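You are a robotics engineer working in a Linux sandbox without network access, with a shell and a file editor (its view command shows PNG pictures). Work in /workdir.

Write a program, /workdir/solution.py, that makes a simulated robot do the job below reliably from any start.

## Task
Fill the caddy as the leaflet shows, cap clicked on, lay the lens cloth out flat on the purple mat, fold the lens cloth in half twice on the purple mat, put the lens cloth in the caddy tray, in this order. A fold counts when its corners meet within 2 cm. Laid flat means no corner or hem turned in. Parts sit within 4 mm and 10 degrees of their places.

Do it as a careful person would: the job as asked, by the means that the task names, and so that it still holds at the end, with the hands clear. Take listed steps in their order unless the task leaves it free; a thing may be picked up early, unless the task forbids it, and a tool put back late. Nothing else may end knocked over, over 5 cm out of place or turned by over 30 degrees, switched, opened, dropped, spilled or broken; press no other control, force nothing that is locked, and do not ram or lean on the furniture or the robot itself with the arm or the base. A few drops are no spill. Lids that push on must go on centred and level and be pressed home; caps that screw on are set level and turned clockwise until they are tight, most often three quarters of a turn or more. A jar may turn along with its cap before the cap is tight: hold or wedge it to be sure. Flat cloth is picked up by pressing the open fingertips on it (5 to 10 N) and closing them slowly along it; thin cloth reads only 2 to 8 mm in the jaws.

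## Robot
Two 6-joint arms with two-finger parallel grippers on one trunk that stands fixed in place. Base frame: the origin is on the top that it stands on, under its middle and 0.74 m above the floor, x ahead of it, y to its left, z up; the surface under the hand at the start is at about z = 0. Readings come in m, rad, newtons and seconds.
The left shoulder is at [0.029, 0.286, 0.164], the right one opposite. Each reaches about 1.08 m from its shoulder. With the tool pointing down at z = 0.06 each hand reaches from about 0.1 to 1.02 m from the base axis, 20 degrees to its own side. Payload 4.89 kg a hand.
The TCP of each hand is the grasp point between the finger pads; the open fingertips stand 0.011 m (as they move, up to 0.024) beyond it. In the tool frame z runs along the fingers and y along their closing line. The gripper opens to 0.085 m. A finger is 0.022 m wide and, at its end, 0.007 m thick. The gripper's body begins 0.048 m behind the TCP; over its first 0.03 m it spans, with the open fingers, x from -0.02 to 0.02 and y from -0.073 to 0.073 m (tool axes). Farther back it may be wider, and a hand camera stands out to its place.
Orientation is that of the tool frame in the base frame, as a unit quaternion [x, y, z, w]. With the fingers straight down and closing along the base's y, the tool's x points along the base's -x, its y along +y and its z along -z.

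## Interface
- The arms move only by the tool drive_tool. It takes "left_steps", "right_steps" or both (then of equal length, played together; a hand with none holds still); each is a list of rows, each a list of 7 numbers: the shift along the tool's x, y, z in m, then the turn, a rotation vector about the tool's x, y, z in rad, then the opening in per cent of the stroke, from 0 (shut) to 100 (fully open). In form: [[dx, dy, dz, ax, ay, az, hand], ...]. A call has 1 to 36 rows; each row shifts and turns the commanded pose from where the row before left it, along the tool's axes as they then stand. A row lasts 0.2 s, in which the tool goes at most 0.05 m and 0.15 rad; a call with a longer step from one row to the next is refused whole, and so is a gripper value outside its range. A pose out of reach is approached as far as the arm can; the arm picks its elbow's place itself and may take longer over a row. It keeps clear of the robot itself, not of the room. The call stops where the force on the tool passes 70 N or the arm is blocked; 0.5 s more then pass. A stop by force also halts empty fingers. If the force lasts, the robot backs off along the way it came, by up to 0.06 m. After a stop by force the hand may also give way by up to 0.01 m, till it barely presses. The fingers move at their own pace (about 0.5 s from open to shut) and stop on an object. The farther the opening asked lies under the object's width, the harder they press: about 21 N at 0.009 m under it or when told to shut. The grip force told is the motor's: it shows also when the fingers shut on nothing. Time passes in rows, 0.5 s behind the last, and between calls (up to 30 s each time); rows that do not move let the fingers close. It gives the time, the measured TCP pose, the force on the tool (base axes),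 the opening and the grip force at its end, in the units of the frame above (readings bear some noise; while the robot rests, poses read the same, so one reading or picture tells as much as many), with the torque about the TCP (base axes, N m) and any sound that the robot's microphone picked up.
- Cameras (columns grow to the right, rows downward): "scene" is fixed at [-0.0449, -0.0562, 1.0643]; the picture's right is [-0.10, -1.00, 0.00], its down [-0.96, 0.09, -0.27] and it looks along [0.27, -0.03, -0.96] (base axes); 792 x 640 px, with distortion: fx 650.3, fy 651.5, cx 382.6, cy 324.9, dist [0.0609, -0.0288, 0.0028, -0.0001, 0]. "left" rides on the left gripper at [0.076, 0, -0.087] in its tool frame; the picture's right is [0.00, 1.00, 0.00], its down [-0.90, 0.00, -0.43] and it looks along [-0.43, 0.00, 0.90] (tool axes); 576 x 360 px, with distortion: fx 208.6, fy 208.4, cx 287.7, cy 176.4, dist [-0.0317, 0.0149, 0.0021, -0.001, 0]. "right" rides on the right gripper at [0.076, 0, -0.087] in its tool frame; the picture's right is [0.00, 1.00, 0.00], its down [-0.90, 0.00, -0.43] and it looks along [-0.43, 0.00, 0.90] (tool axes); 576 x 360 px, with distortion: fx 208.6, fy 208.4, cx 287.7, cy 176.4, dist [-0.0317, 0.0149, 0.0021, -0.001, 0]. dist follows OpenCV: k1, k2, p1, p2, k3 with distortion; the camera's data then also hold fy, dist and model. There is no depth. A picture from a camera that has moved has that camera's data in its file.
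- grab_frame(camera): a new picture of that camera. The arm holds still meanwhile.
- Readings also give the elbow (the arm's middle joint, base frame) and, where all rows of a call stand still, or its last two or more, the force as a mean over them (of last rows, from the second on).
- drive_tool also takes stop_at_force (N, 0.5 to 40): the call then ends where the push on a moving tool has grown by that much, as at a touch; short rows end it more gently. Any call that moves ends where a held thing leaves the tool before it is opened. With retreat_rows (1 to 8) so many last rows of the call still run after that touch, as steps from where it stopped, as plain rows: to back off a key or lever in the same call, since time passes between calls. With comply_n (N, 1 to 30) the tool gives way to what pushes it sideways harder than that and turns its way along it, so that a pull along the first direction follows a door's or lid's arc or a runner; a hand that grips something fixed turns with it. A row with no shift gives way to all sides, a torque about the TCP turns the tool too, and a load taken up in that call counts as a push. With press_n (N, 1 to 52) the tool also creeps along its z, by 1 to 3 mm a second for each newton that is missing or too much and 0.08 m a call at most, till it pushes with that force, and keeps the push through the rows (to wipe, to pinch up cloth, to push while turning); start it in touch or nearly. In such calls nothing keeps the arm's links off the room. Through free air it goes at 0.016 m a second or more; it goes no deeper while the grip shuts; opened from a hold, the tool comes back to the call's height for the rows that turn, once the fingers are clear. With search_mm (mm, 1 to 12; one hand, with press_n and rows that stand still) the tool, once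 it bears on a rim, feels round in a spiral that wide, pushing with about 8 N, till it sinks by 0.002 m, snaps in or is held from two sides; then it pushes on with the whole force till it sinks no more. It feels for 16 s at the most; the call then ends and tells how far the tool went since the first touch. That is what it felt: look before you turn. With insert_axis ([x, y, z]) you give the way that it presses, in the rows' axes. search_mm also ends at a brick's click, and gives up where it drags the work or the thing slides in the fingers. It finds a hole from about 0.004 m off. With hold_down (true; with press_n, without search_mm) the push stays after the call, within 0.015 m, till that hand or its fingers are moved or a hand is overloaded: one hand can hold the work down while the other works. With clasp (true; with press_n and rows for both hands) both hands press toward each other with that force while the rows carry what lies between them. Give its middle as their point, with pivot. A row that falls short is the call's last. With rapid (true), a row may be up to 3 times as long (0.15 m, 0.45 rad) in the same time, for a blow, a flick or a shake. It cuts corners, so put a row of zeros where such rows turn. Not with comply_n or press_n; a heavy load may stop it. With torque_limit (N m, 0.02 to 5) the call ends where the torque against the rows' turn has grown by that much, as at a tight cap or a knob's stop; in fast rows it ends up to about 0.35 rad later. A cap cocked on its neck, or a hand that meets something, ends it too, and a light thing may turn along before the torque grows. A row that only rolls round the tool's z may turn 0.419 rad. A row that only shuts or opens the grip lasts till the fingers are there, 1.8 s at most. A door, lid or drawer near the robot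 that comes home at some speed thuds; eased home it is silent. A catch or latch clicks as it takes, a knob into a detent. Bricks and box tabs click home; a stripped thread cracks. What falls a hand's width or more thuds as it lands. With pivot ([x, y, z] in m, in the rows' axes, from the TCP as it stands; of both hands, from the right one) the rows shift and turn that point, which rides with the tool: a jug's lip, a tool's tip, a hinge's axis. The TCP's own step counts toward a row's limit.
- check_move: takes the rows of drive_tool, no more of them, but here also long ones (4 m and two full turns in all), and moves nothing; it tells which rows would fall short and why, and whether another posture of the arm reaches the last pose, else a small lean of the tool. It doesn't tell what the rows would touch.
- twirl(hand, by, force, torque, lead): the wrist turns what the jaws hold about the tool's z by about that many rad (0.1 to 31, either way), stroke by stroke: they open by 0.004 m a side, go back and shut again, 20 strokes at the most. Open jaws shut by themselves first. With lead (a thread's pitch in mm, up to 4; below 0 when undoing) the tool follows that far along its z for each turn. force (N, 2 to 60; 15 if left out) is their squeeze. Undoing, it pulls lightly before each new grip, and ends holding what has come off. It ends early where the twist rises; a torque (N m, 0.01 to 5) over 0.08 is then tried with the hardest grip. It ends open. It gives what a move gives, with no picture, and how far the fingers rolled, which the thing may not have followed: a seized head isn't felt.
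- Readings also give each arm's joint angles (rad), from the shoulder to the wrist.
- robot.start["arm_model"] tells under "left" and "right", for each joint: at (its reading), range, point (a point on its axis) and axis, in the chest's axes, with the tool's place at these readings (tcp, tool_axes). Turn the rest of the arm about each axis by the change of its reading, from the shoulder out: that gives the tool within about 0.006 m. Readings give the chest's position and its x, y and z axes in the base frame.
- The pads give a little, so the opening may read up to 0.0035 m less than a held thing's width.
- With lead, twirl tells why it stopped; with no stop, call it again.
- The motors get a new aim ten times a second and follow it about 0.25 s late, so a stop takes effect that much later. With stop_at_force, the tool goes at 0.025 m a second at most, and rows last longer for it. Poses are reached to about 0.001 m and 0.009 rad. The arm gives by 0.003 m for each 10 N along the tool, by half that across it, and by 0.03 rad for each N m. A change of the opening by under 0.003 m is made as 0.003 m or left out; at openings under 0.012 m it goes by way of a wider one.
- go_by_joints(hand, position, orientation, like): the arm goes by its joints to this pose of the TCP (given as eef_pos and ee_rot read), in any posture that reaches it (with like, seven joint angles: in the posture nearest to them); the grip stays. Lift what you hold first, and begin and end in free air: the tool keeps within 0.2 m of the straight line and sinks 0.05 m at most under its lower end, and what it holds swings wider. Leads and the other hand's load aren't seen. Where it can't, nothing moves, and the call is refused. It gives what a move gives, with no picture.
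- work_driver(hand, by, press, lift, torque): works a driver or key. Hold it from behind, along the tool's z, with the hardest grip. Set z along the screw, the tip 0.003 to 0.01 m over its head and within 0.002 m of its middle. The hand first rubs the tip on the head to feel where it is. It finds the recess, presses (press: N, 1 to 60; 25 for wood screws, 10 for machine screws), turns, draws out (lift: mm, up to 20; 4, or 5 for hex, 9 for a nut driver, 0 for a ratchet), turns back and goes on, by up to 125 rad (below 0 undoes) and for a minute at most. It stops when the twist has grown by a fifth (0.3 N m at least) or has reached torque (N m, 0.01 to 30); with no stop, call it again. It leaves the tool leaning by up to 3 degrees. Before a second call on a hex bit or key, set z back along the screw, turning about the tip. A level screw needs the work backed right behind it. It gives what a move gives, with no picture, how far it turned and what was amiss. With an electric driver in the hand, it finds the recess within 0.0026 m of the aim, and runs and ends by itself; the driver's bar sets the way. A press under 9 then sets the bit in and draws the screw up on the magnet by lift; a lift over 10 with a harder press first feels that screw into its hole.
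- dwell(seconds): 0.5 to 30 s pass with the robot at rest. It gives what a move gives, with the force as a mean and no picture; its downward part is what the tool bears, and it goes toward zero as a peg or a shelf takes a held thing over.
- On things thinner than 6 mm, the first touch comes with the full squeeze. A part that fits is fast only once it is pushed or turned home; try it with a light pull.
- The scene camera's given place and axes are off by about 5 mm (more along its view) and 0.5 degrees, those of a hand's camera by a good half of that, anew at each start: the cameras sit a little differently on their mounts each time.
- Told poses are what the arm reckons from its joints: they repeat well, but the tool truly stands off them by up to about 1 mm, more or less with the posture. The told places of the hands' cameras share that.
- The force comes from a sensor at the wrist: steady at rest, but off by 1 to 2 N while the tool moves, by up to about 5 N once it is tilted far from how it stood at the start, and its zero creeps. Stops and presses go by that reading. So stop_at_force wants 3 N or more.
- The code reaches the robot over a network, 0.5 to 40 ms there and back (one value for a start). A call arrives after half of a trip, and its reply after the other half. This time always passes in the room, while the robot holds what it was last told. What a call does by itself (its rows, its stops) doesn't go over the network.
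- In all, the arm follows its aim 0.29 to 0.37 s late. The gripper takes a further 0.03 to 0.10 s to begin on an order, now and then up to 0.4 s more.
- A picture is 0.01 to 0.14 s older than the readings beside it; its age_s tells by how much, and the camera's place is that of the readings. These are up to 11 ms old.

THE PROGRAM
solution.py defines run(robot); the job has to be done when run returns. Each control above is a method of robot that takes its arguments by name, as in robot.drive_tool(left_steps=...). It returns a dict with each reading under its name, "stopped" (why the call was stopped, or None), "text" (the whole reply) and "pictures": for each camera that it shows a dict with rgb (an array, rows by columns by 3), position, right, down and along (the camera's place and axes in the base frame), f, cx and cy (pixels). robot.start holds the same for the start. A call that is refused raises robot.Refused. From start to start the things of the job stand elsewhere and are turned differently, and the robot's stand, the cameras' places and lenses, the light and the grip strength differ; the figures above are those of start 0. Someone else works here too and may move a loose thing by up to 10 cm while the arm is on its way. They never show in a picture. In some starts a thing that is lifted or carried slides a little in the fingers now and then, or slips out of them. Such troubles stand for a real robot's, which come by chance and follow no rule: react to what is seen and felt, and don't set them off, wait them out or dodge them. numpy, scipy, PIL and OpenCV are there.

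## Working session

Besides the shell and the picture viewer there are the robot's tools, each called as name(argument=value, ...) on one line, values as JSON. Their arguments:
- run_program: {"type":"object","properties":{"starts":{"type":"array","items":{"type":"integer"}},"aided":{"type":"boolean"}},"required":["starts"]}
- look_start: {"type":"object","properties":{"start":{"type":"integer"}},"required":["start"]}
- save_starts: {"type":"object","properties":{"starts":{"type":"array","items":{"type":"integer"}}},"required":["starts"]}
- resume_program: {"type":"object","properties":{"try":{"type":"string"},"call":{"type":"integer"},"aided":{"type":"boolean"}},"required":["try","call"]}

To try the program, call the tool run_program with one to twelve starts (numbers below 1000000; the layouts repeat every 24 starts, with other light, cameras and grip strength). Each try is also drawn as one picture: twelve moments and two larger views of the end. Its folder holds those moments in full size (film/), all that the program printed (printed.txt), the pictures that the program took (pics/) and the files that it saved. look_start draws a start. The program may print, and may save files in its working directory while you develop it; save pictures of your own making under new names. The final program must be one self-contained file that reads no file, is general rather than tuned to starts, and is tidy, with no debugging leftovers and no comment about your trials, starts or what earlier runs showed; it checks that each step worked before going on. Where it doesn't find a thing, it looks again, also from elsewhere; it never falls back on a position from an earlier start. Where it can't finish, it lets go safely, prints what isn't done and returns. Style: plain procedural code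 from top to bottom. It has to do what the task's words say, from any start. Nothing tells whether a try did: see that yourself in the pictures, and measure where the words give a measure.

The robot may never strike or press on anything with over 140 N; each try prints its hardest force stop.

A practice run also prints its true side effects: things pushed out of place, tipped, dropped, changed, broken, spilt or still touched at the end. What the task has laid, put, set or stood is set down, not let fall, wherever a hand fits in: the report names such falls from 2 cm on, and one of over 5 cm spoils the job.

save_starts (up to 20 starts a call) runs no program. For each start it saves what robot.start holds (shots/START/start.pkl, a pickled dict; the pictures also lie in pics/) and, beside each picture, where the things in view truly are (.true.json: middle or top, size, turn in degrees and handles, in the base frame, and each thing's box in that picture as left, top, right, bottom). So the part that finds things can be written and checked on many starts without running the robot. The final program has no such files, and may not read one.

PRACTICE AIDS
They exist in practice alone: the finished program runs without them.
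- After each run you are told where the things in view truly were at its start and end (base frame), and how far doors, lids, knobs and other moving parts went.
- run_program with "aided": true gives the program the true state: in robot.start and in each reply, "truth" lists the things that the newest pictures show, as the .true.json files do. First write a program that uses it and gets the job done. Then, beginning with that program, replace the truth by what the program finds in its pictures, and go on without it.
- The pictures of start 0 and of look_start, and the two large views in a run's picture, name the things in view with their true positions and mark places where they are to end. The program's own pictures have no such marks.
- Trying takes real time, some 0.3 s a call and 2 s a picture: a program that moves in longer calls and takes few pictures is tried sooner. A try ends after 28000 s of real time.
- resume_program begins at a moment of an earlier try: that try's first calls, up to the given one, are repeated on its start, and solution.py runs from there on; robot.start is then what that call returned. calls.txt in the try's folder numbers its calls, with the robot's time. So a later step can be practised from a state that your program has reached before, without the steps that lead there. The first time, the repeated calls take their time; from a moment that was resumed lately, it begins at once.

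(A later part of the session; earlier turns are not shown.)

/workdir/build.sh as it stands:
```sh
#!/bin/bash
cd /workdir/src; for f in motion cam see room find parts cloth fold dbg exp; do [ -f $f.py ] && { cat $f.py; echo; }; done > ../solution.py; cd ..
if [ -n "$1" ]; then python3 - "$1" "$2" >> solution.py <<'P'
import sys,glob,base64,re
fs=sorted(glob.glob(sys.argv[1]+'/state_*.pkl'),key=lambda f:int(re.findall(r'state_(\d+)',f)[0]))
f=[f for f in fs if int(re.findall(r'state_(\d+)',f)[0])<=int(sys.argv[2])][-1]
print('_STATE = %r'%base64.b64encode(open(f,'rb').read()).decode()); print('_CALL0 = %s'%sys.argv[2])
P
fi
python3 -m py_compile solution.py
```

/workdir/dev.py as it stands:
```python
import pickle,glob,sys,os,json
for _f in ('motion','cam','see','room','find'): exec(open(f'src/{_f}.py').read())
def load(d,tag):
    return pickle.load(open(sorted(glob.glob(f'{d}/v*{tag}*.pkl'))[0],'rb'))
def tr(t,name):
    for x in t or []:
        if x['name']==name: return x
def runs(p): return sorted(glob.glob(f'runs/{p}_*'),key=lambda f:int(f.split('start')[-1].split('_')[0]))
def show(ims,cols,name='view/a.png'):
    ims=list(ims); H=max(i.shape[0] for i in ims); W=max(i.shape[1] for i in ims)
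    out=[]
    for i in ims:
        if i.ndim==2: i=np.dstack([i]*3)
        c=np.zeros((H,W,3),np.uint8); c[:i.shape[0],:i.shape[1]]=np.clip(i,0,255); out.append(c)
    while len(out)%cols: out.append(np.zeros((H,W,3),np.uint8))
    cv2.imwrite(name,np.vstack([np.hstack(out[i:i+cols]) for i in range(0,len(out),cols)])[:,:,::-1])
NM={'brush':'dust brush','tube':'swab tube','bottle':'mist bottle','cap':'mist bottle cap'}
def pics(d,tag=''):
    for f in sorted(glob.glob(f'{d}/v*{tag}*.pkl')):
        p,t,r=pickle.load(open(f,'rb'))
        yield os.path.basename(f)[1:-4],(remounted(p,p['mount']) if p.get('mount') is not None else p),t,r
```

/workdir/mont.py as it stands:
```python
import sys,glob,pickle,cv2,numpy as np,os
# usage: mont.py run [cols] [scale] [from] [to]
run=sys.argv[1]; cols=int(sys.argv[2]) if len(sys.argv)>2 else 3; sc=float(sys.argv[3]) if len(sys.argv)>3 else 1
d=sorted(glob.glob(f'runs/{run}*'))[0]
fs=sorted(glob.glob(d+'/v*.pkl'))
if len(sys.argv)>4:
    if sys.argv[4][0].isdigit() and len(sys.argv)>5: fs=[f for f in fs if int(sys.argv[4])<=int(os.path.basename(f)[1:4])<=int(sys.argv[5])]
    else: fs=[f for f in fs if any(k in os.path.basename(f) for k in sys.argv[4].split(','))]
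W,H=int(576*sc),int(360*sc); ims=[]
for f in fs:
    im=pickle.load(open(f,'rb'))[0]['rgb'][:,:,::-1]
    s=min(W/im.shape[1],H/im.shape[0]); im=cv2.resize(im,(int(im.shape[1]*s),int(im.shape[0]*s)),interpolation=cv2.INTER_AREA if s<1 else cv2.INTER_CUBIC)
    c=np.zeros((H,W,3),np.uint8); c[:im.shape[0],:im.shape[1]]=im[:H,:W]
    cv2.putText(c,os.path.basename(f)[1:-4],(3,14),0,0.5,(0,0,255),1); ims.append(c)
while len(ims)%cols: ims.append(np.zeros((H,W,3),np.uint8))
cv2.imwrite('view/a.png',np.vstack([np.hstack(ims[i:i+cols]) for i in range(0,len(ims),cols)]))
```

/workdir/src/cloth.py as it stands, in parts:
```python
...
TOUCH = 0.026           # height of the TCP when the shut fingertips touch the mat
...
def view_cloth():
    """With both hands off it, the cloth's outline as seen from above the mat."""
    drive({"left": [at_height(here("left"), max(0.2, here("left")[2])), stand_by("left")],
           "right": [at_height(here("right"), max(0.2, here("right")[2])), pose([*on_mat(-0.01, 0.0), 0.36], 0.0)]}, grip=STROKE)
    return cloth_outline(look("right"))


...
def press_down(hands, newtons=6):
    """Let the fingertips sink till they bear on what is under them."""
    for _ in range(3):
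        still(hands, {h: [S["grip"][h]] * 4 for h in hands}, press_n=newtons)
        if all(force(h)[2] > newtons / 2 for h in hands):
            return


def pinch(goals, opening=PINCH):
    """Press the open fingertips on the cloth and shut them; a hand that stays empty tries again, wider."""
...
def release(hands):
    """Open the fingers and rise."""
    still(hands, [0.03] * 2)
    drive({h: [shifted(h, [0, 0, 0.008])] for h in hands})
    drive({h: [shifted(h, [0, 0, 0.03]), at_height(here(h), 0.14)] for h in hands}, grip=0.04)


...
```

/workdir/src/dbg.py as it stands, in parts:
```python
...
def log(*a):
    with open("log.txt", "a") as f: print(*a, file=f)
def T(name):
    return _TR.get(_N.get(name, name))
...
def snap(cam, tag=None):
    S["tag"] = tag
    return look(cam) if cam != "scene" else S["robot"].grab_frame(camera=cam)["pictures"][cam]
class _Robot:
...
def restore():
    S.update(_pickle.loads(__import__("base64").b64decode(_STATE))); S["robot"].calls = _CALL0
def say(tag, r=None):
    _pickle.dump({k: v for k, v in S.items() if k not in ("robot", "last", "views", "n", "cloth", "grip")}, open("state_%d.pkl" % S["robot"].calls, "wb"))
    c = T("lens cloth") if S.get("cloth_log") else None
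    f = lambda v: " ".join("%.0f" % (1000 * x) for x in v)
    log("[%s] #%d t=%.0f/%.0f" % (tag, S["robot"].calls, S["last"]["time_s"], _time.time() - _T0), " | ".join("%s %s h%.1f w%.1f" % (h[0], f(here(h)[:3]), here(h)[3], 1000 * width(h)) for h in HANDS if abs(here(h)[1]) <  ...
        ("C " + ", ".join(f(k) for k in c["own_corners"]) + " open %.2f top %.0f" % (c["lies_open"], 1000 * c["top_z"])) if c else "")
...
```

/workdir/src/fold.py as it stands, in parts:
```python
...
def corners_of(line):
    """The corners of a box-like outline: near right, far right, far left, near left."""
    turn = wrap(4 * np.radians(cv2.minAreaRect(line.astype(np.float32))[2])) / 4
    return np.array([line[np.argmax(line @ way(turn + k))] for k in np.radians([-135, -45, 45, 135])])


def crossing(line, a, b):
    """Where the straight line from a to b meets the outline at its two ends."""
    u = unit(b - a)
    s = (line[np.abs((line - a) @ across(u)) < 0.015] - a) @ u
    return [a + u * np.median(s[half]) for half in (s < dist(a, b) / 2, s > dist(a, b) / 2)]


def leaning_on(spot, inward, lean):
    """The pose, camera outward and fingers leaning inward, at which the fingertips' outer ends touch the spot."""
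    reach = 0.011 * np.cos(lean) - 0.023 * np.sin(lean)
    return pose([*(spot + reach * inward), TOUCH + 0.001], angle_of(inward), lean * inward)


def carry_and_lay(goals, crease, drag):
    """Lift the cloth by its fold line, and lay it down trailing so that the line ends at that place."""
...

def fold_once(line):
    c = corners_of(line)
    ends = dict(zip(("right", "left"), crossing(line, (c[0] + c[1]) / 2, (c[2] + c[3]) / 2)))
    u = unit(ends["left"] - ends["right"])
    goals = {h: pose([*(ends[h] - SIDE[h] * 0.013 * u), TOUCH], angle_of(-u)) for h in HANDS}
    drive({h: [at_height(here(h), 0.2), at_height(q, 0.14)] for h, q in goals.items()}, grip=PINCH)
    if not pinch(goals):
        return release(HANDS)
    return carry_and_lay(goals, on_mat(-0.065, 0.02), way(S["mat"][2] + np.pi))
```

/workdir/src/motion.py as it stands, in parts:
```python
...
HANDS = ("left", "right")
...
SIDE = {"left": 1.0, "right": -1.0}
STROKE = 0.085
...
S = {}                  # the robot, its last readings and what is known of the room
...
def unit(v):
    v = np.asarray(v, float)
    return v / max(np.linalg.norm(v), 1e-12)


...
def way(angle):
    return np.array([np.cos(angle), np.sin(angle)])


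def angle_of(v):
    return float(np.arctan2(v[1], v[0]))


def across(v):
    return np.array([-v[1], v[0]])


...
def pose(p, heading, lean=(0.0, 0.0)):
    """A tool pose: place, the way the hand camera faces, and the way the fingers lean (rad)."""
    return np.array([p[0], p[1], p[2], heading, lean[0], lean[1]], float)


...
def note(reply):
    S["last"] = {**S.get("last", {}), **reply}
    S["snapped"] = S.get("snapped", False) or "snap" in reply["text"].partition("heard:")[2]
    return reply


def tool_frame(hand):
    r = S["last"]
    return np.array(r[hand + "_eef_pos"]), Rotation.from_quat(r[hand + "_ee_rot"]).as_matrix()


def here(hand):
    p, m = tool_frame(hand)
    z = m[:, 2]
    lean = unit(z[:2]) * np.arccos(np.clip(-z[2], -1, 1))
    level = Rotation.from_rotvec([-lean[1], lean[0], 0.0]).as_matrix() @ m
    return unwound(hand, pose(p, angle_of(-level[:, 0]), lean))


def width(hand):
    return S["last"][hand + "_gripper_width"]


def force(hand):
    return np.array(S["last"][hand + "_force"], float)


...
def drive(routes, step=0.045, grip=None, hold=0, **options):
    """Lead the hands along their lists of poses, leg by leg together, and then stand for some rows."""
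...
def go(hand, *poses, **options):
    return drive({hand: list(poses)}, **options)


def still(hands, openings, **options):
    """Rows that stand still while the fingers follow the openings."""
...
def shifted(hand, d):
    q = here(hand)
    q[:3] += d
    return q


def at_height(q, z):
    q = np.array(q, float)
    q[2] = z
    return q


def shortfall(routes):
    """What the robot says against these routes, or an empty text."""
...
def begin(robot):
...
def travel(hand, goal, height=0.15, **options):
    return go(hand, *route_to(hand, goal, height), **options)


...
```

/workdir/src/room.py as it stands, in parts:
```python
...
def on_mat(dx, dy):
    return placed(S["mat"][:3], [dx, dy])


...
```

resume_program(try="runs/021_start13", call=133, aided=true)

```text
start 13: the program ran to its end; ended at 309 s after 25 calls; force stops 0; side effects: none; picture: runs/025_start13/film.png
truly, at the start (base frame, m): dust brush middle [0.601, 0.299, 0.007], turned 33.0 degrees; swab tube middle [0.399, 0.284, 0.036], turned 16.0 degrees; mist bottle middle [0.251, 0.243, 0.05], turned 100.0 degrees; mist bottle cap middle [0.323, 0.232, 0.013], turned 168.0 degrees; lens cloth middle [0.09, 0.184, 0.017], its own corners [[0.184, 0.16, 0.006], [0.163, 0.239, 0.011], [0.002, 0.163, 0.001], [0.094, 0.082, 0.001]], 26% lying open; purple mat top [0.38, 0.01, 0.002], turned -90.0 degrees; caddy tray top [0.322, -0.282, 0.004], turned -90.0 degrees; leaflet middle [0.645, -0.35, 0.133], turned -90.0 degrees; thumb nut middle [0.485, 0.49, 0.009], turned -90.0 degrees; cleaning caddy middle [0.35, -0.282, 0.01], turned -90.0 degrees; thumb nut middle [0.485, 0.542, 0.009], turned -90.0 degrees; top pad middle [0.42, 0.465, 0.006], turned -90.0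 degrees; leaflet middle [0.637, 0.68, 0.133], turned -90.0 degrees; thumb nut middle [0.485, 0.594, 0.009], turned -90.0 degrees; new screen middle [0.42, 0.608, 0.01], turned -90.0 degrees; thumb nut middle [0.485, 0.646, 0.009], turned -90.0 degrees
truly, at the end (base frame, m): dust brush middle [0.601, 0.299, 0.007], turned 33.0 degrees; swab tube middle [0.399, 0.284, 0.036], turned 16.0 degrees; mist bottle middle [0.251, 0.243, 0.05], turned 100.0 degrees; mist bottle cap middle [0.323, 0.232, 0.013], turned 168.0 degrees; lens cloth middle [0.377, 0.03, 0.005], its own corners [[0.439, 0.164, 0.003], [0.422, -0.111, 0.005], [0.455, -0.101, 0.003], [0.438, 0.167, 0.005]], 51% lying open; purple mat top [0.38, 0.01, 0.002], turned -90.0 degrees; caddy tray top [0.322, -0.282, 0.004], turned -90.0 degrees; top pad middle [0.42, 0.465, 0.006], turned -90.0 degrees; thumb nut middle [0.485, 0.49, 0.009], turned -90.0 degrees; thumb nut middle [0.485, 0.542, 0.009], turned -90.0 degrees; pressure plate middle [0.295, 0.48, 0.02], turned -90.0 degrees; thumb nut middle [0.485, 0.594, 0.009], turned -90.0 degrees; new screen middle [0.42, 0.608, 0.01], turned -90.0 degrees; thumb nut middle [0.485, 0.646, 0.009], turned -90.0 degrees; leaflet middle [0.637, 0.68, 0.133], turned -90.0 degrees; press base middle [0.3, 0.68, 0.035], turned -90.0 degrees
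```

```bash
cd /workdir; cat runs/025*/log.txt | cut -c1-200;  python3 mont.py 025 2 1.2 002,003,004,005
```

```text
[pinch] #140 t=275/691 l 387 131 46 h-1.6 w2.3 | r 383 -102 46 h-1.6 w2.3  C 266 153 3, 278 -123 3, 516 -123 3, 508 148 3 open 0.87 top 35
[hang] #141 t=278/705 l 486 146 169 h-1.6 w2.3 | r 486 -89 170 h-1.6 w2.3  C 487 161 20, 478 -111 42, 476 -98 8, 490 162 21 open 0.11 top 157
[laid] #142 t=282/724 l 316 146 32 h-1.6 w2.3 | r 316 -88 31 h-1.6 w2.3  C 439 164 3, 422 -111 4, 455 -103 3, 438 168 4 open 0.50 top 23
[view] #147 t=289/740 l 461 389 300 h-1.6 w84.8 | r 371 10 358 h0.0 w85.3  C 439 164 3, 422 -111 4, 455 -103 3, 438 168 4 open 0.52 top 21
[[0.31, -0.103], [0.449, -0.102], [0.436, 0.163], [0.31, 0.16]]
width 0.1303
[close] #149 t=296/747 l 461 389 300 h-1.6 w84.8 | r 406 30 101 h3.2 w85.3  C 439 164 3, 422 -111 4, 455 -103 3, 438 168 4 open 0.52 top 21
[pushed] #154 t=302/763 l 461 389 300 h-1.6 w84.8 | r 414 30 79 h3.2 w0.0  C 439 164 3, 422 -111 5, 455 -101 3, 438 167 5 open 0.51 top 20
[view] #158 t=309/772 l 461 389 300 h-1.6 w84.8 | r 371 10 360 h-0.0 w85.3  C 439 164 3, 422 -111 5, 455 -101 3, 438 167 5 open 0.51 top 20
[end] #158 t=309/772 l 461 389 300 h-1.6 w84.8 | r 371 10 360 h-0.0 w85.3  C 439 164 3, 422 -111 5, 455 -101 3, 438 167 5 open 0.51 top 20
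```

View /workdir/view/a.png

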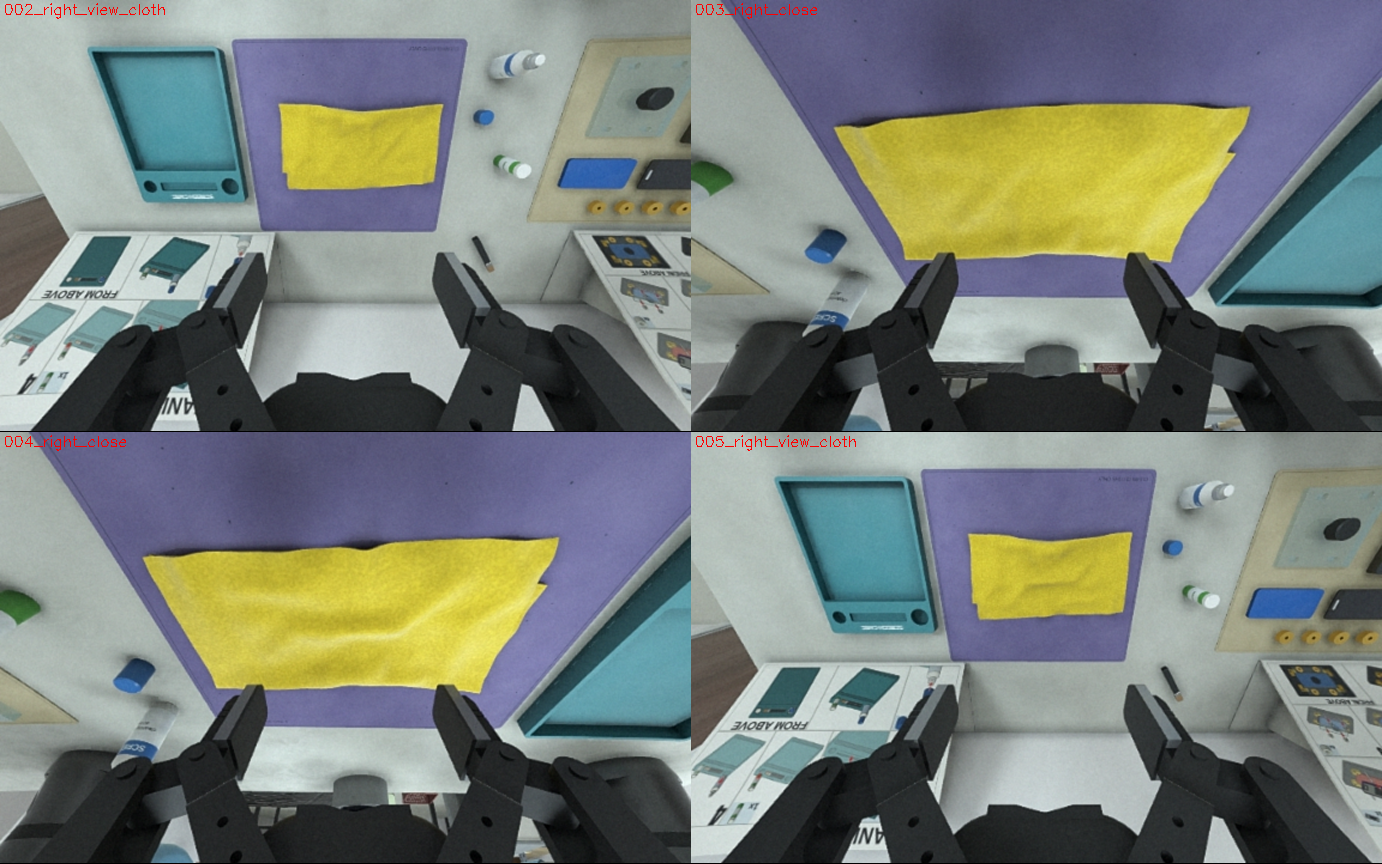

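```bash
cd /workdir; cat > src/exp.py <<'E'


def corners():
    return np.array(T("lens cloth")["own_corners"])


def run(robot):
    begin(_Robot(robot)); restore()
    view_cloth()
    for k, tests in ((1, ((3, 0.004, 0, 0), (6, 0.004, 0, 0), (6, 0.012, 0, 0), (12, 0.004, 0, 0), (6, 0.001, 0, 0))), (0, ((6, 0.004, 0.3, 0), (6, 0.004, -0.3, 0), (6, 0.004, 0, 0.3), (6, 0.004, 0, -0.3), (2, 0.004, 0, 0)))):
        for n, step, lx, ly in tests:
            c = corners(); inward = unit(c[:, :2].mean(0) - c[k, :2])
            lean = lx * inward + ly * across(inward)
            q = pose([*(c[k, :2] + 0.028 * inward - 0.024 * lean), TOUCH + 0.003], angle_of(inward), lean)
            travel("right", at_height(q, 0.05), 0.06, grip=0.0)
            go("right", q)
            press_down(["right"], n)
            out = "N %d step %.3f lean %.1f %.1f z %.1f" % (n, step, lx, ly, 1000 * here("right")[2])
            for d in (0.012, -0.012):
                c0, p0 = corners()[k], here("right")[:2]
                go("right", shifted("right", [*(d * inward), 0]), step=step, press_n=n)
                f = force("right")
                out += " | hand %.1f cloth %.1f ft %.1f fn %.1f" % (1000 * (here("right")[:2] - p0) @ inward, 1000 * (corners()[k] - c0)[:2] @ inward, f[:2] @ inward, f[2])
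            log(out)
            go("right", at_height(here("right"), 0.05))
    view_cloth()
    say("end")
E
./build.sh runs/021_start13 133
```

```text
(no output)
```

resume_program(try="runs/021_start13", call=133, aided=true)

```text
start 13: the program ran to its end; ended at 355 s after 70 calls; force stops 5, the hardest at 70 N; side effects: none; picture: runs/026_start13/film.png
truly, at the start (base frame, m): dust brush middle [0.601, 0.299, 0.007], turned 33.0 degrees; swab tube middle [0.399, 0.284, 0.036], turned 16.0 degrees; mist bottle middle [0.251, 0.243, 0.05], turned 100.0 degrees; mist bottle cap middle [0.323, 0.232, 0.013], turned 168.0 degrees; lens cloth middle [0.09, 0.184, 0.017], its own corners [[0.184, 0.16, 0.006], [0.163, 0.239, 0.011], [0.002, 0.163, 0.001], [0.094, 0.082, 0.001]], 26% lying open; purple mat top [0.38, 0.01, 0.002], turned -90.0 degrees; caddy tray top [0.322, -0.282, 0.004], turned -90.0 degrees; leaflet middle [0.645, -0.35, 0.133], turned -90.0 degrees; thumb nut middle [0.485, 0.49, 0.009], turned -90.0 degrees; cleaning caddy middle [0.35, -0.282, 0.01], turned -90.0 degrees; thumb nut middle [0.485, 0.542, 0.009], turned -90.0 degrees; top pad middle [0.42, 0.465, 0.006], turned -90.0 degrees; leaflet middle [0.637, 0.68, 0.133], turned -90.0 degrees; thumb nut middle [0.485, 0.594, 0.009], turned -90.0 degrees; new screen middle [0.42, 0.608, 0.01], turned -90.0 degrees; thumb nut middle [0.485, 0.646, 0.009], turned -90.0 degrees
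truly, at the end (base frame, m): dust brush middle [0.601, 0.299, 0.007], turned 33.0 degrees; swab tube middle [0.399, 0.284, 0.036], turned 16.0 degrees; mist bottle middle [0.251, 0.243, 0.05], turned 100.0 degrees; mist bottle cap middle [0.323, 0.232, 0.013], turned 168.0 degrees; lens cloth middle [0.374, -0.001, 0.004], its own corners [[0.238, 0.136, 0.003], [0.233, -0.137, 0.003], [0.507, -0.137, 0.003], [0.513, 0.132, 0.003]], 99% lying open; purple mat top [0.38, 0.01, 0.002], turned -90.0 degrees; caddy tray top [0.322, -0.282, 0.004], turned -90.0 degrees; top pad middle [0.42, 0.465, 0.006], turned -90.0 degrees; thumb nut middle [0.485, 0.49, 0.009], turned -90.0 degrees; thumb nut middle [0.485, 0.542, 0.009], turned -90.0 degrees; pressure plate middle [0.295, 0.48, 0.02], turned -90.0 degrees; thumb nut middle [0.485, 0.594, 0.009], turned -90.0 degrees; new screen middle [0.42, 0.608, 0.01], turned -90.0 degrees; thumb nut middle [0.485, 0.646, 0.009], turned -90.0 degrees; leaflet middle [0.637, 0.68, 0.133], turned -90.0 degrees; press base middle [0.3, 0.68, 0.035], turned -90.0 degrees
```

```bash
cd /workdir; cat runs/026*/log.txt | cut -c1-200
```

```text
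N 3 step 0.004 lean 0.0 0.0 z 27.6 | hand 12.1 cloth 2.1 ft -0.8 fn 1.8 | hand -11.5 cloth -7.8 ft 2.6 fn 2.4
N 6 step 0.004 lean 0.0 0.0 z 27.4 | hand 12.4 cloth 0.7 ft -4.9 fn 20.4 | hand -9.8 cloth -9.9 ft 5.2 fn 6.0
  #153 t=288 STOP stopped in row 2 (right hand): the force on the tool passed its limit at 70 N (the readings are from after the stop); the commanded pose is now the measured one []
N 6 step 0.012 lean 0.0 0.0 z 27.3 | hand 10.0 cloth 0.0 ft 0.2 fn 2.4 | hand -11.0 cloth -7.1 ft 4.9 fn 5.2
  #158 t=293 STOP stopped in row 4 (right hand): the force on the tool passed its limit at 70 N (the readings are from after the stop); the commanded pose is now the measured one []
  #159 t=294 STOP stopped in row 4 (right hand): the force on the tool passed its limit at 70 N (the readings are from after the stop); the commanded pose is now the measured one []
  #160 t=295 STOP stopped in row 4 (right hand): the force on the tool passed its limit at 70 N (the readings are from after the stop); the commanded pose is now the measured one []
  #161 t=296 STOP stopped in row 3 (right hand): the force on the tool passed its limit at 70 N (the readings are from after the stop); the commanded pose is now the measured one []
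N 12 step 0.004 lean 0.0 0.0 z 29.2 | hand 2.4 cloth -0.7 ft 0.3 fn 2.7 | hand -8.8 cloth -6.4 ft 7.6 fn 10.4
N 6 step 0.001 lean 0.0 0.0 z 27.3 | hand 11.4 cloth 1.4 ft -1.0 fn -0.5 | hand -9.3 cloth -4.2 ft 5.2 fn 6.7
N 6 step 0.004 lean 0.3 0.0 z 29.5 | hand 12.2 cloth 12.0 ft -2.5 fn 2.5 | hand -8.6 cloth -6.4 ft 7.2 fn 11.5
N 6 step 0.004 lean -0.3 0.0 z 29.2 | hand 8.4 cloth 7.0 ft -8.5 fn 10.2 | hand -7.7 cloth -6.3 ft 2.7 fn 4.9
N 6 step 0.004 lean 0.0 0.3 z 26.9 | hand 12.0 cloth 0.7 ft -2.9 fn 2.0 | hand -11.5 cloth -7.0 ft 3.7 fn 10.4
N 6 step 0.004 lean 0.0 -0.3 z 27.3 | hand 10.1 cloth 9.2 ft -5.0 fn 6.3 | hand -8.8 cloth -7.8 ft 3.6 fn 6.4
N 2 step 0.004 lean 0.0 0.0 z 27.6 | hand 12.0 cloth 10.6 ft -2.0 fn 1.1 | hand -11.2 cloth -9.9 ft 1.8 fn 2.9
[end] #203 t=355/158 l 462 389 300 h-1.6 w85.3 | r 370 9 361 h0.0 w85.3  C 238 136 3, 233 -137 3, 507 -137 3, 513 132 3 open 0.99 top 12
```

```bash
cd /workdir
cat > src/exp.py <<'E'


def corners():
    return np.array(T("lens cloth")["own_corners"])


def run(robot):
    begin(_Robot(robot)); restore()
    line = view_cloth()
    for k, (y, opening, tilt, pinned) in enumerate(((-0.06, 0.036, 0.07, 0), (0.02, 0.036, 0.07, 1), (0.1, 0.024, 0.1, 0), (-0.06, 0.024, 0.1, 1), (0.02, 0.046, 0.07, 0), (0.1, 0.036, 0.15, 1))):
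        edge = crossing(line, np.array([0.2, y]), np.array([0.55, y]))[0]
        inward = np.array([1.0, 0.0])
        q = pose([*(edge + (opening / 2 - 0.004 - 0.023 * tilt) * inward), TOUCH + 0.002], 1.57, tilt * inward)
        travel("right", at_height(q, 0.05), 0.06, grip=opening)
        go("right", q)
        press_down(["right"], 6)
        z0, c0 = here("right")[2], corners()
        if pinned:
            p, m = tool_frame("right")
            rows = [[*(m.T @ [*(opening / 6 * inward), 0]), 0, 0, 0, 100 * o / STROKE] for o in (opening, 0.013 if opening < 0.03 else 0.024, 0.0 if opening < 0.03 else 0.013)] + [[0] * 7] * 2
            note(S["robot"].drive_tool(right_steps=[[float(v) for v in r] for r in rows], press_n=6)); S["grip"]["right"] = 0.0
        else:
            still(["right"], [0.0] * 2, press_n=6)
        w0 = width("right")
        snap("right", "shut%d" % k)
        go("right", shifted("right", [0, 0, 0.03]), hold=1)
        snap("right", "lift%d" % k)
        log(k, y, opening, tilt, pinned, "z %.1f w %.1f -> %.1f" % (1000 * z0, 1000 * w0, 1000 * width("right")), np.round(1000 * (corners() - c0)[:2].ravel()))
        go("right", pose([*(edge + 0.008 * inward), TOUCH + 0.003], 1.57), step=0.01)
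        still(["right"], [0.03] * 2)
        go("right", at_height(here("right"), 0.05))
        snap("right", "free%d" % k)
        line = view_cloth()
    say("end")
E
./build.sh runs/021_start13 133
```

```text
(no output)
```

resume_program(try="runs/021_start13", call=133, aided=true)

```text
start 13: the program ran to its end; ended at 365 s after 80 calls; force stops 0; side effects: none; picture: runs/027_start13/film.png
truly, at the start (base frame, m): dust brush middle [0.601, 0.299, 0.007], turned 33.0 degrees; swab tube middle [0.399, 0.284, 0.036], turned 16.0 degrees; mist bottle middle [0.251, 0.243, 0.05], turned 100.0 degrees; mist bottle cap middle [0.323, 0.232, 0.013], turned 168.0 degrees; lens cloth middle [0.09, 0.184, 0.017], its own corners [[0.184, 0.16, 0.006], [0.163, 0.239, 0.011], [0.002, 0.163, 0.001], [0.094, 0.082, 0.001]], 26% lying open; purple mat top [0.38, 0.01, 0.002], turned -90.0 degrees; caddy tray top [0.322, -0.282, 0.004], turned -90.0 degrees; leaflet middle [0.645, -0.35, 0.133], turned -90.0 degrees; thumb nut middle [0.485, 0.49, 0.009], turned -90.0 degrees; cleaning caddy middle [0.35, -0.282, 0.01], turned -90.0 degrees; thumb nut middle [0.485, 0.542, 0.009], turned -90.0 degrees; top pad middle [0.42, 0.465, 0.006], turned -90.0 degrees; leaflet middle [0.637, 0.68, 0.133], turned -90.0 degrees; thumb nut middle [0.485, 0.594, 0.009], turned -90.0 degrees; new screen middle [0.42, 0.608, 0.01], turned -90.0 degrees; thumb nut middle [0.485, 0.646, 0.009], turned -90.0 degrees
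truly, at the end (base frame, m): dust brush middle [0.601, 0.299, 0.007], turned 33.0 degrees; swab tube middle [0.399, 0.284, 0.036], turned 16.0 degrees; mist bottle middle [0.251, 0.243, 0.05], turned 100.0 degrees; mist bottle cap middle [0.323, 0.232, 0.013], turned 168.0 degrees; lens cloth middle [0.334, 0.018, 0.007], its own corners [[0.219, 0.126, 0.003], [0.239, -0.101, 0.006], [0.476, -0.108, 0.003], [0.46, 0.136, 0.003]], 80% lying open; purple mat top [0.38, 0.01, 0.002], turned -90.0 degrees; caddy tray top [0.322, -0.282, 0.004], turned -90.0 degrees; top pad middle [0.42, 0.465, 0.006], turned -90.0 degrees; thumb nut middle [0.485, 0.49, 0.009], turned -90.0 degrees; thumb nut middle [0.485, 0.542, 0.009], turned -90.0 degrees; pressure plate middle [0.295, 0.48, 0.02], turned -90.0 degrees; thumb nut middle [0.485, 0.594, 0.009], turned -90.0 degrees; new screen middle [0.42, 0.608, 0.01], turned -90.0 degrees; thumb nut middle [0.485, 0.646, 0.009], turned -90.0 degrees; leaflet middle [0.637, 0.68, 0.133], turned -90.0 degrees; press base middle [0.3, 0.68, 0.035], turned -90.0 degrees
```

```bash
cd /workdir; cat runs/027*/log.txt | cut -c1-200; cat > crop.py <<'P'
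# crop.py RUN tags cols: zoomed crops between the fingers
exec(open('dev.py').read())
ims=[]
for d in runs(sys.argv[1]):
  for tag in sys.argv[2].split(','):
    for n,p,t,r in pics(d,tag):
        im=cv2.resize(p['rgb'][160:280,228:348],(260,260),interpolation=cv2.INTER_CUBIC); cv2.putText(im,n.split('_')[-1],(3,14),0,0.5,(255,0,0),1); ims.append(im)
show(ims,int(sys.argv[3]))
P
python3 crop.py 027 shut,lift,free 6
```

```text
0 -0.06 0.036 0.07 0 z 26.5 w 2.1 -> 2.3 [-6. -8.  0. -3. 13. 14.]
1 0.02 0.036 0.07 1 z 26.5 w 2.3 -> 2.3 [ -6. -13.   2.  -3.  13.   0.]
2 0.1 0.024 0.1 0 z 27.6 w 2.3 -> 2.3 [  7. -13.  51.   0.   0.   0.]
3 -0.06 0.024 0.1 1 z 27.6 w 2.9 -> 2.9 [-4. -3.  0.  8.  8. 34.]
4 0.02 0.046 0.07 0 z 25.3 w 2.1 -> 2.1 [ -3. -18.  -7.   1.  -1.  -6.]
5 0.1 0.036 0.15 1 z 29.4 w 2.9 -> 2.9 [28. -9. 29. -1.  0. -3.]
[end] #213 t=365/167 l 462 388 300 h-1.6 w85.3 | r 371 10 360 h0.0 w84.8  C 219 126 3, 239 -101 6, 476 -108 3, 460 136 3 open 0.80 top 33
```

View /workdir/view/a.png

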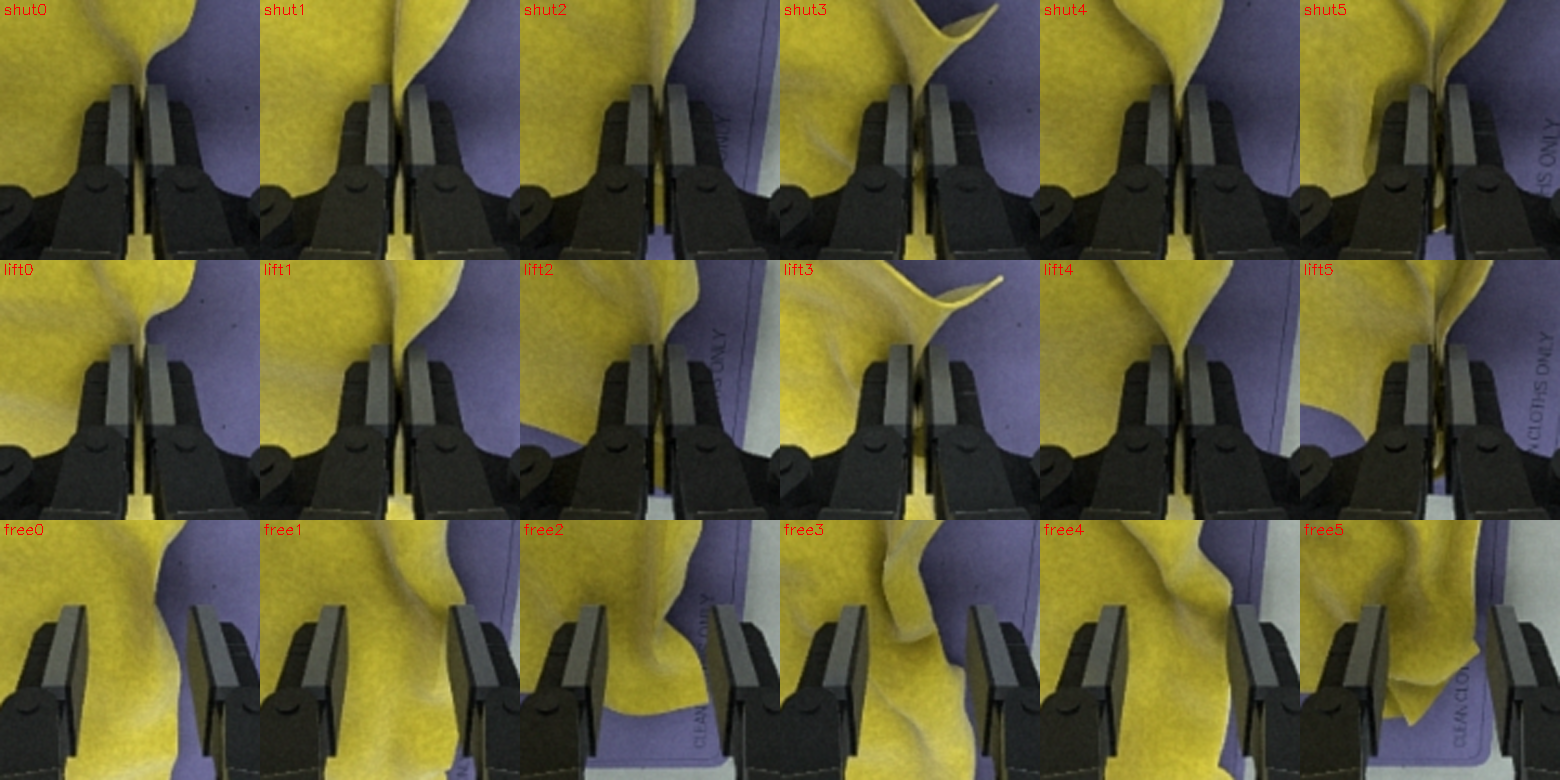

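```bash
cd /workdir
ls runs | tail -3
```

```text
025_start13
026_start13
027_start13
```

```bash
cd /workdir; python3 - <<'P'
s=open('src/fold.py').read()
a=s.index('def fold_once')
s=s[:a]+'''def edge_grip(edge, inward, opening, tilt, flip):
    """The pose with the outer fingertip on the mat just beyond the edge, and the inner one over the cloth."""
    return pose([*(edge + (opening / 2 - 0.004 - 0.023 * tilt) * inward), TOUCH + 0.002], angle_of(inward) + flip * np.pi / 2, tilt * inward)


def fold_once(line, opening=0.03):
    c = corners_of(line)
    ends = dict(zip(("right", "left"), crossing(line, (c[0] + c[1]) / 2, (c[2] + c[3]) / 2)))
    u = unit(ends["left"] - ends["right"])
    goals = {h: edge_grip(ends[h], -SIDE[h] * u, opening, 0.08, SIDE[h]) for h in HANDS}
    drive({h: [at_height(here(h), 0.2), at_height(q, 0.14)] for h, q in goals.items()}, grip=opening)
    if not pinch(goals, opening):
        return release(HANDS)
    return carry_and_lay(goals, on_mat(-0.065, 0.02), way(S["mat"][2] + np.pi))


def fold_again(line, opening=0.03):
    c = corners_of(line)
    ends = dict(zip(("right", "left"), crossing(line, (c[0] + c[3]) / 2, (c[1] + c[2]) / 2)))
    u = unit(ends["left"] - ends["right"])
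    goals = {h: edge_grip(ends[h], -SIDE[h] * u, opening, 0.14, -1) for h in HANDS}
    goals["left"] = edge_grip(ends["left"], -u, opening, 0.14, 1)
    goals["right"] = edge_grip(ends["right"], u, opening, 0.14, 1)
    log(goals, shortfall({h: [at_height(here(h), 0.2), at_height(q, 0.14), q] for h, q in goals.items()}))
    drive({h: [at_height(here(h), 0.2), at_height(q, 0.14)] for h, q in goals.items()}, grip=opening)
    if not pinch(goals, opening):
        return release(HANDS)
    return carry_and_lay(goals, on_mat(0.0, 0.1), way(S["mat"][2] + np.pi / 2))
'''
open('src/fold.py','w').write(s)
P
cat > src/exp.py <<'E'


def corners():
    return np.array(T("lens cloth")["own_corners"])


def close(edge, inward, tag="close"):
    travel("right", pose([*(edge + 0.045 * inward), 0.1], angle_of(inward), 0.3 * inward), 0.1, grip=STROKE); return snap("right", tag)


def run(robot):
    begin(_Robot(robot)); restore()
    try:
        fold_once(view_cloth())
        line = view_cloth(); say("view")
        fold_again(line)
        line = view_cloth(); say("view")
        c = corners_of(line)
        close((c[0] + c[1]) / 2, np.array([0, 1.0]))
        close((c[2] + c[1]) / 2, np.array([-1.0, 0]))
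    except Trouble as e:
        print("TROUBLE", e)
    say("end")
E
./build.sh runs/021_start13 133
```

```text
(no output)
```

resume_program(try="runs/021_start13", call=133, aided=true)

```text
start 13: the program ran to its end; ended at 325 s after 43 calls; force stops 0; side effects: none; picture: runs/028_start13/film.png
truly, at the start (base frame, m): dust brush middle [0.601, 0.299, 0.007], turned 33.0 degrees; swab tube middle [0.399, 0.284, 0.036], turned 16.0 degrees; mist bottle middle [0.251, 0.243, 0.05], turned 100.0 degrees; mist bottle cap middle [0.323, 0.232, 0.013], turned 168.0 degrees; lens cloth middle [0.09, 0.184, 0.017], its own corners [[0.184, 0.16, 0.006], [0.163, 0.239, 0.011], [0.002, 0.163, 0.001], [0.094, 0.082, 0.001]], 26% lying open; purple mat top [0.38, 0.01, 0.002], turned -90.0 degrees; caddy tray top [0.322, -0.282, 0.004], turned -90.0 degrees; leaflet middle [0.645, -0.35, 0.133], turned -90.0 degrees; thumb nut middle [0.485, 0.49, 0.009], turned -90.0 degrees; cleaning caddy middle [0.35, -0.282, 0.01], turned -90.0 degrees; thumb nut middle [0.485, 0.542, 0.009], turned -90.0 degrees; top pad middle [0.42, 0.465, 0.006], turned -90.0 degrees; leaflet middle [0.637, 0.68, 0.133], turned -90.0 degrees; thumb nut middle [0.485, 0.594, 0.009], turned -90.0 degrees; new screen middle [0.42, 0.608, 0.01], turned -90.0 degrees; thumb nut middle [0.485, 0.646, 0.009], turned -90.0 degrees
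truly, at the end (base frame, m): dust brush middle [0.601, 0.299, 0.007], turned 33.0 degrees; swab tube middle [0.399, 0.284, 0.036], turned 16.0 degrees; mist bottle middle [0.251, 0.243, 0.05], turned 100.0 degrees; mist bottle cap middle [0.323, 0.232, 0.013], turned 168.0 degrees; lens cloth middle [0.39, 0.013, 0.005], its own corners [[0.259, 0.152, 0.003], [0.257, -0.119, 0.003], [0.519, -0.123, 0.003], [0.527, 0.133, 0.003]], 90% lying open; purple mat top [0.38, 0.01, 0.002], turned -90.0 degrees; caddy tray top [0.322, -0.282, 0.004], turned -90.0 degrees; top pad middle [0.42, 0.465, 0.006], turned -90.0 degrees; thumb nut middle [0.485, 0.49, 0.009], turned -90.0 degrees; cleaning caddy middle [0.35, -0.282, 0.01], turned -90.0 degrees; thumb nut middle [0.485, 0.542, 0.009], turned -90.0 degrees; pressure plate middle [0.295, 0.48, 0.02], turned -90.0 degrees; thumb nut middle [0.485, 0.594, 0.009], turned -90.0 degrees; new screen middle [0.42, 0.608, 0.01], turned -90.0 degrees; thumb nut middle [0.485, 0.646, 0.009], turned -90.0 degrees; leaflet middle [0.645, -0.35, 0.133], turned -90.0 degrees
```

```bash
cd /workdir; cat runs/028*/log.txt | cut -c1-250;  python3 mont.py 028 2 1.2 002,003,004,005
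```

```text
[pinch] #140 t=274/21 l 388 135 46 h-0.0 w0.0 | r 384 -106 45 h-0.0 w0.0  C 255 154 3, 256 -121 3, 514 -129 3, 521 143 3 open 0.92 top 24
[pinch] #144 t=279/32 l 387 134 47 h-0.0 w1.6 | r 384 -106 46 h-0.0 w0.0  C 261 155 3, 257 -121 3, 514 -129 3, 520 143 3 open 0.92 top 34
[pinch] #148 t=284/41 l 387 134 47 h-0.0 w1.6 | r 384 -107 47 h-0.0 w0.0  C 260 153 3, 257 -121 3, 513 -129 3, 520 143 3 open 0.91 top 34
[view] #153 t=291/50 l 462 389 299 h-1.6 w85.3 | r 371 9 361 h0.0 w85.3  C 260 153 3, 257 -121 3, 513 -129 3, 520 143 3 open 0.92 top 23
{'left': array([ 0.5117841 ,  0.00484261,  0.028     ,  4.67346196, -0.13989394,
        0.00544841]), 'right': array([ 0.26263963,  0.01454596,  0.028     ,  1.5318693 ,  0.13989394,
       -0.00544841])} 
[pinch] #159 t=301/69 l 511 5 48 h-1.6 w1.6 | r 263 14 46 h1.5 w0.0  C 259 152 3, 257 -119 3, 519 -123 3, 526 136 3 open 0.90 top 30
[pinch] #163 t=306/85 l 512 5 48 h-1.6 w1.6 | r 263 15 46 h1.5 w0.0  C 259 152 3, 257 -119 3, 519 -123 3, 526 136 3 open 0.90 top 30
[pinch] #167 t=311/102 l 512 5 48 h-1.6 w1.6 | r 264 14 45 h1.5 w0.0  C 259 152 3, 257 -119 3, 519 -123 3, 526 136 3 open 0.90 top 30
[view] #172 t=318/113 l 463 388 302 h-1.6 w85.3 | r 370 9 360 h-0.0 w85.3  C 259 152 3, 257 -119 3, 519 -123 3, 527 133 3 open 0.90 top 20
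[end] #176 t=325/123 l 463 388 302 h-1.6 w85.3 | r 473 5 100 h3.1 w85.3  C 259 152 3, 257 -119 3, 519 -123 3, 527 133 3 open 0.90 top 20
```

View /workdir/view/a.png

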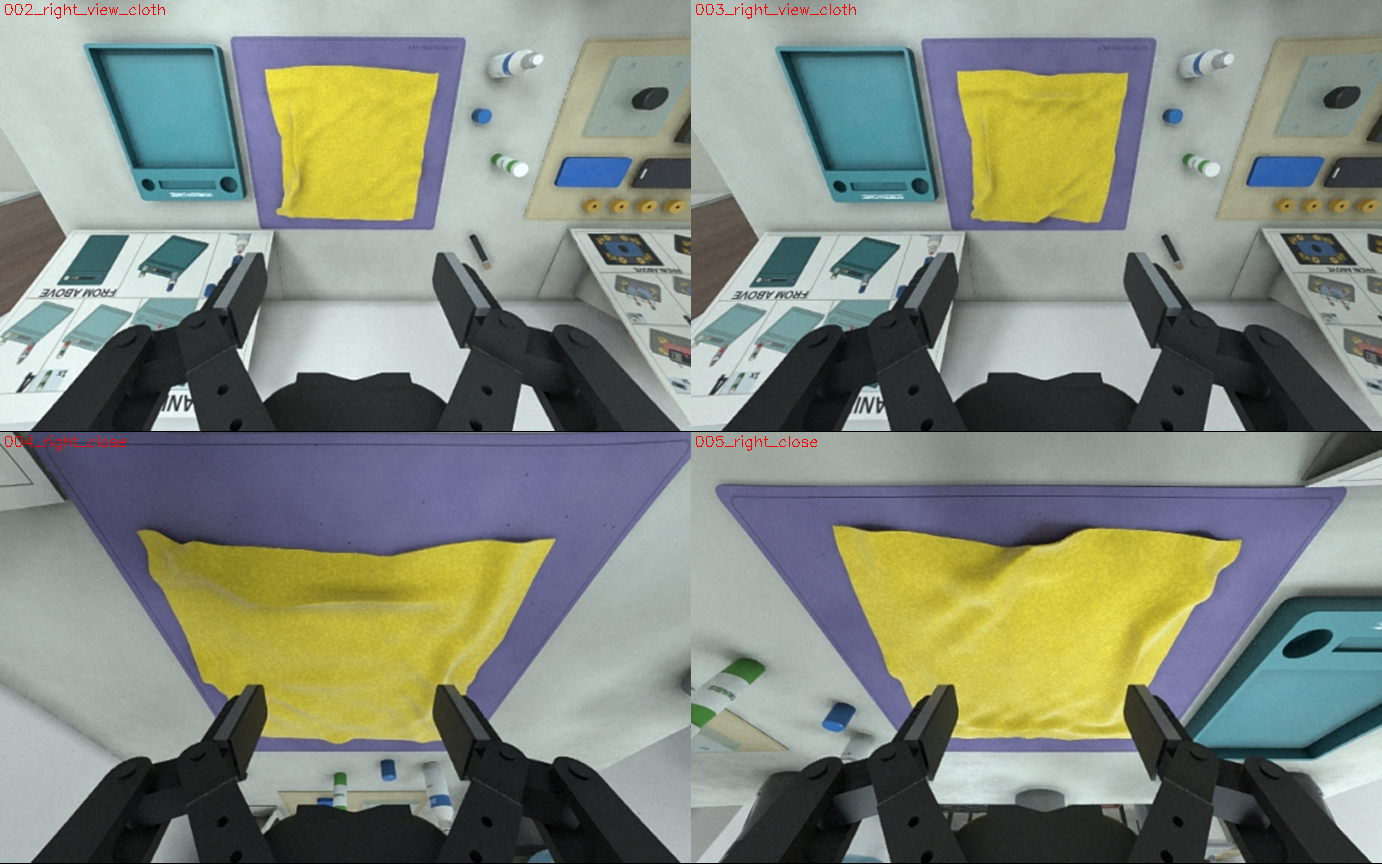

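```bash
cd /workdir
python3 - <<'P'
s=open('src/fold.py').read()
s=s.replace('def fold_once(line, opening=0.03)','def fold_once(line, opening=0.04)').replace('opening, 0.08, SIDE[h])','opening, 0.04, SIDE[h])')
a=s.index('def fold_again')
s=s[:a]+'''def fold_again(line, opening=0.042):
    c = corners_of(line)
    ends = dict(zip(("right", "left"), crossing(line, (c[0] + c[3]) / 2, (c[1] + c[2]) / 2)))
    u = unit(ends["left"] - ends["right"])
    goals = {"left": edge_grip(ends["left"], -u, opening, 0.08, 1), "right": leaning_on(ends["right"] + 0.005 * u, u, 0.3)}
    log(shortfall({h: [at_height(here(h), 0.2), at_height(q, 0.14), q] for h, q in goals.items()}))
    drive({h: [at_height(here(h), 0.2), at_height(q, 0.14)] for h, q in goals.items()}, grip=opening)
    if not pinch(goals, opening):
        return release(HANDS)
    return carry_and_lay(goals, on_mat(0.0, 0.1), way(S["mat"][2] + np.pi / 2))
'''
open('src/fold.py','w').write(s)
P
./build.sh runs/021_start13 133
```

```text
(no output)
```

resume_program(try="runs/021_start13", call=133, aided=true)

```text
start 13: the program ran to its end; ended at 356 s after 46 calls; force stops 0; side effects: none; picture: runs/029_start13/film.png
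truly, at the start (base frame, m): dust brush middle [0.601, 0.299, 0.007], turned 33.0 degrees; swab tube middle [0.399, 0.284, 0.036], turned 16.0 degrees; mist bottle middle [0.251, 0.243, 0.05], turned 100.0 degrees; mist bottle cap middle [0.323, 0.232, 0.013], turned 168.0 degrees; lens cloth middle [0.09, 0.184, 0.017], its own corners [[0.184, 0.16, 0.006], [0.163, 0.239, 0.011], [0.002, 0.163, 0.001], [0.094, 0.082, 0.001]], 26% lying open; purple mat top [0.38, 0.01, 0.002], turned -90.0 degrees; caddy tray top [0.322, -0.282, 0.004], turned -90.0 degrees; leaflet middle [0.645, -0.35, 0.133], turned -90.0 degrees; thumb nut middle [0.485, 0.49, 0.009], turned -90.0 degrees; cleaning caddy middle [0.35, -0.282, 0.01], turned -90.0 degrees; thumb nut middle [0.485, 0.542, 0.009], turned -90.0 degrees; top pad middle [0.42, 0.465, 0.006], turned -90.0 degrees; leaflet middle [0.637, 0.68, 0.133], turned -90.0 degrees; thumb nut middle [0.485, 0.594, 0.009], turned -90.0 degrees; new screen middle [0.42, 0.608, 0.01], turned -90.0 degrees; thumb nut middle [0.485, 0.646, 0.009], turned -90.0 degrees
truly, at the end (base frame, m): dust brush middle [0.601, 0.299, 0.007], turned 33.0 degrees; swab tube middle [0.399, 0.284, 0.036], turned 16.0 degrees; mist bottle middle [0.251, 0.243, 0.05], turned 100.0 degrees; mist bottle cap middle [0.323, 0.232, 0.013], turned 168.0 degrees; lens cloth middle [0.35, 0.062, 0.01], its own corners [[0.281, -0.007, 0.003], [0.262, -0.017, 0.012], [0.45, -0.017, 0.003], [0.458, 0.027, 0.004]], 36% lying open; purple mat top [0.38, 0.01, 0.002], turned -90.0 degrees; caddy tray top [0.322, -0.282, 0.004], turned -90.0 degrees; top pad middle [0.42, 0.465, 0.006], turned -90.0 degrees; thumb nut middle [0.485, 0.49, 0.009], turned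 -90.0 degrees; thumb nut middle [0.485, 0.542, 0.009], turned -90.0 degrees; pressure plate middle [0.295, 0.48, 0.02], turned -90.0 degrees; cleaning caddy middle [0.35, -0.282, 0.01], turned -90.0 degrees; thumb nut middle [0.485, 0.594, 0.009], turned -90.0 degrees; new screen middle [0.42, 0.608, 0.01], turned -90.0 degrees; thumb nut middle [0.485, 0.646, 0.009], turned -90.0 degrees; leaflet middle [0.637, 0.68, 0.133], turned -90.0 degrees
```

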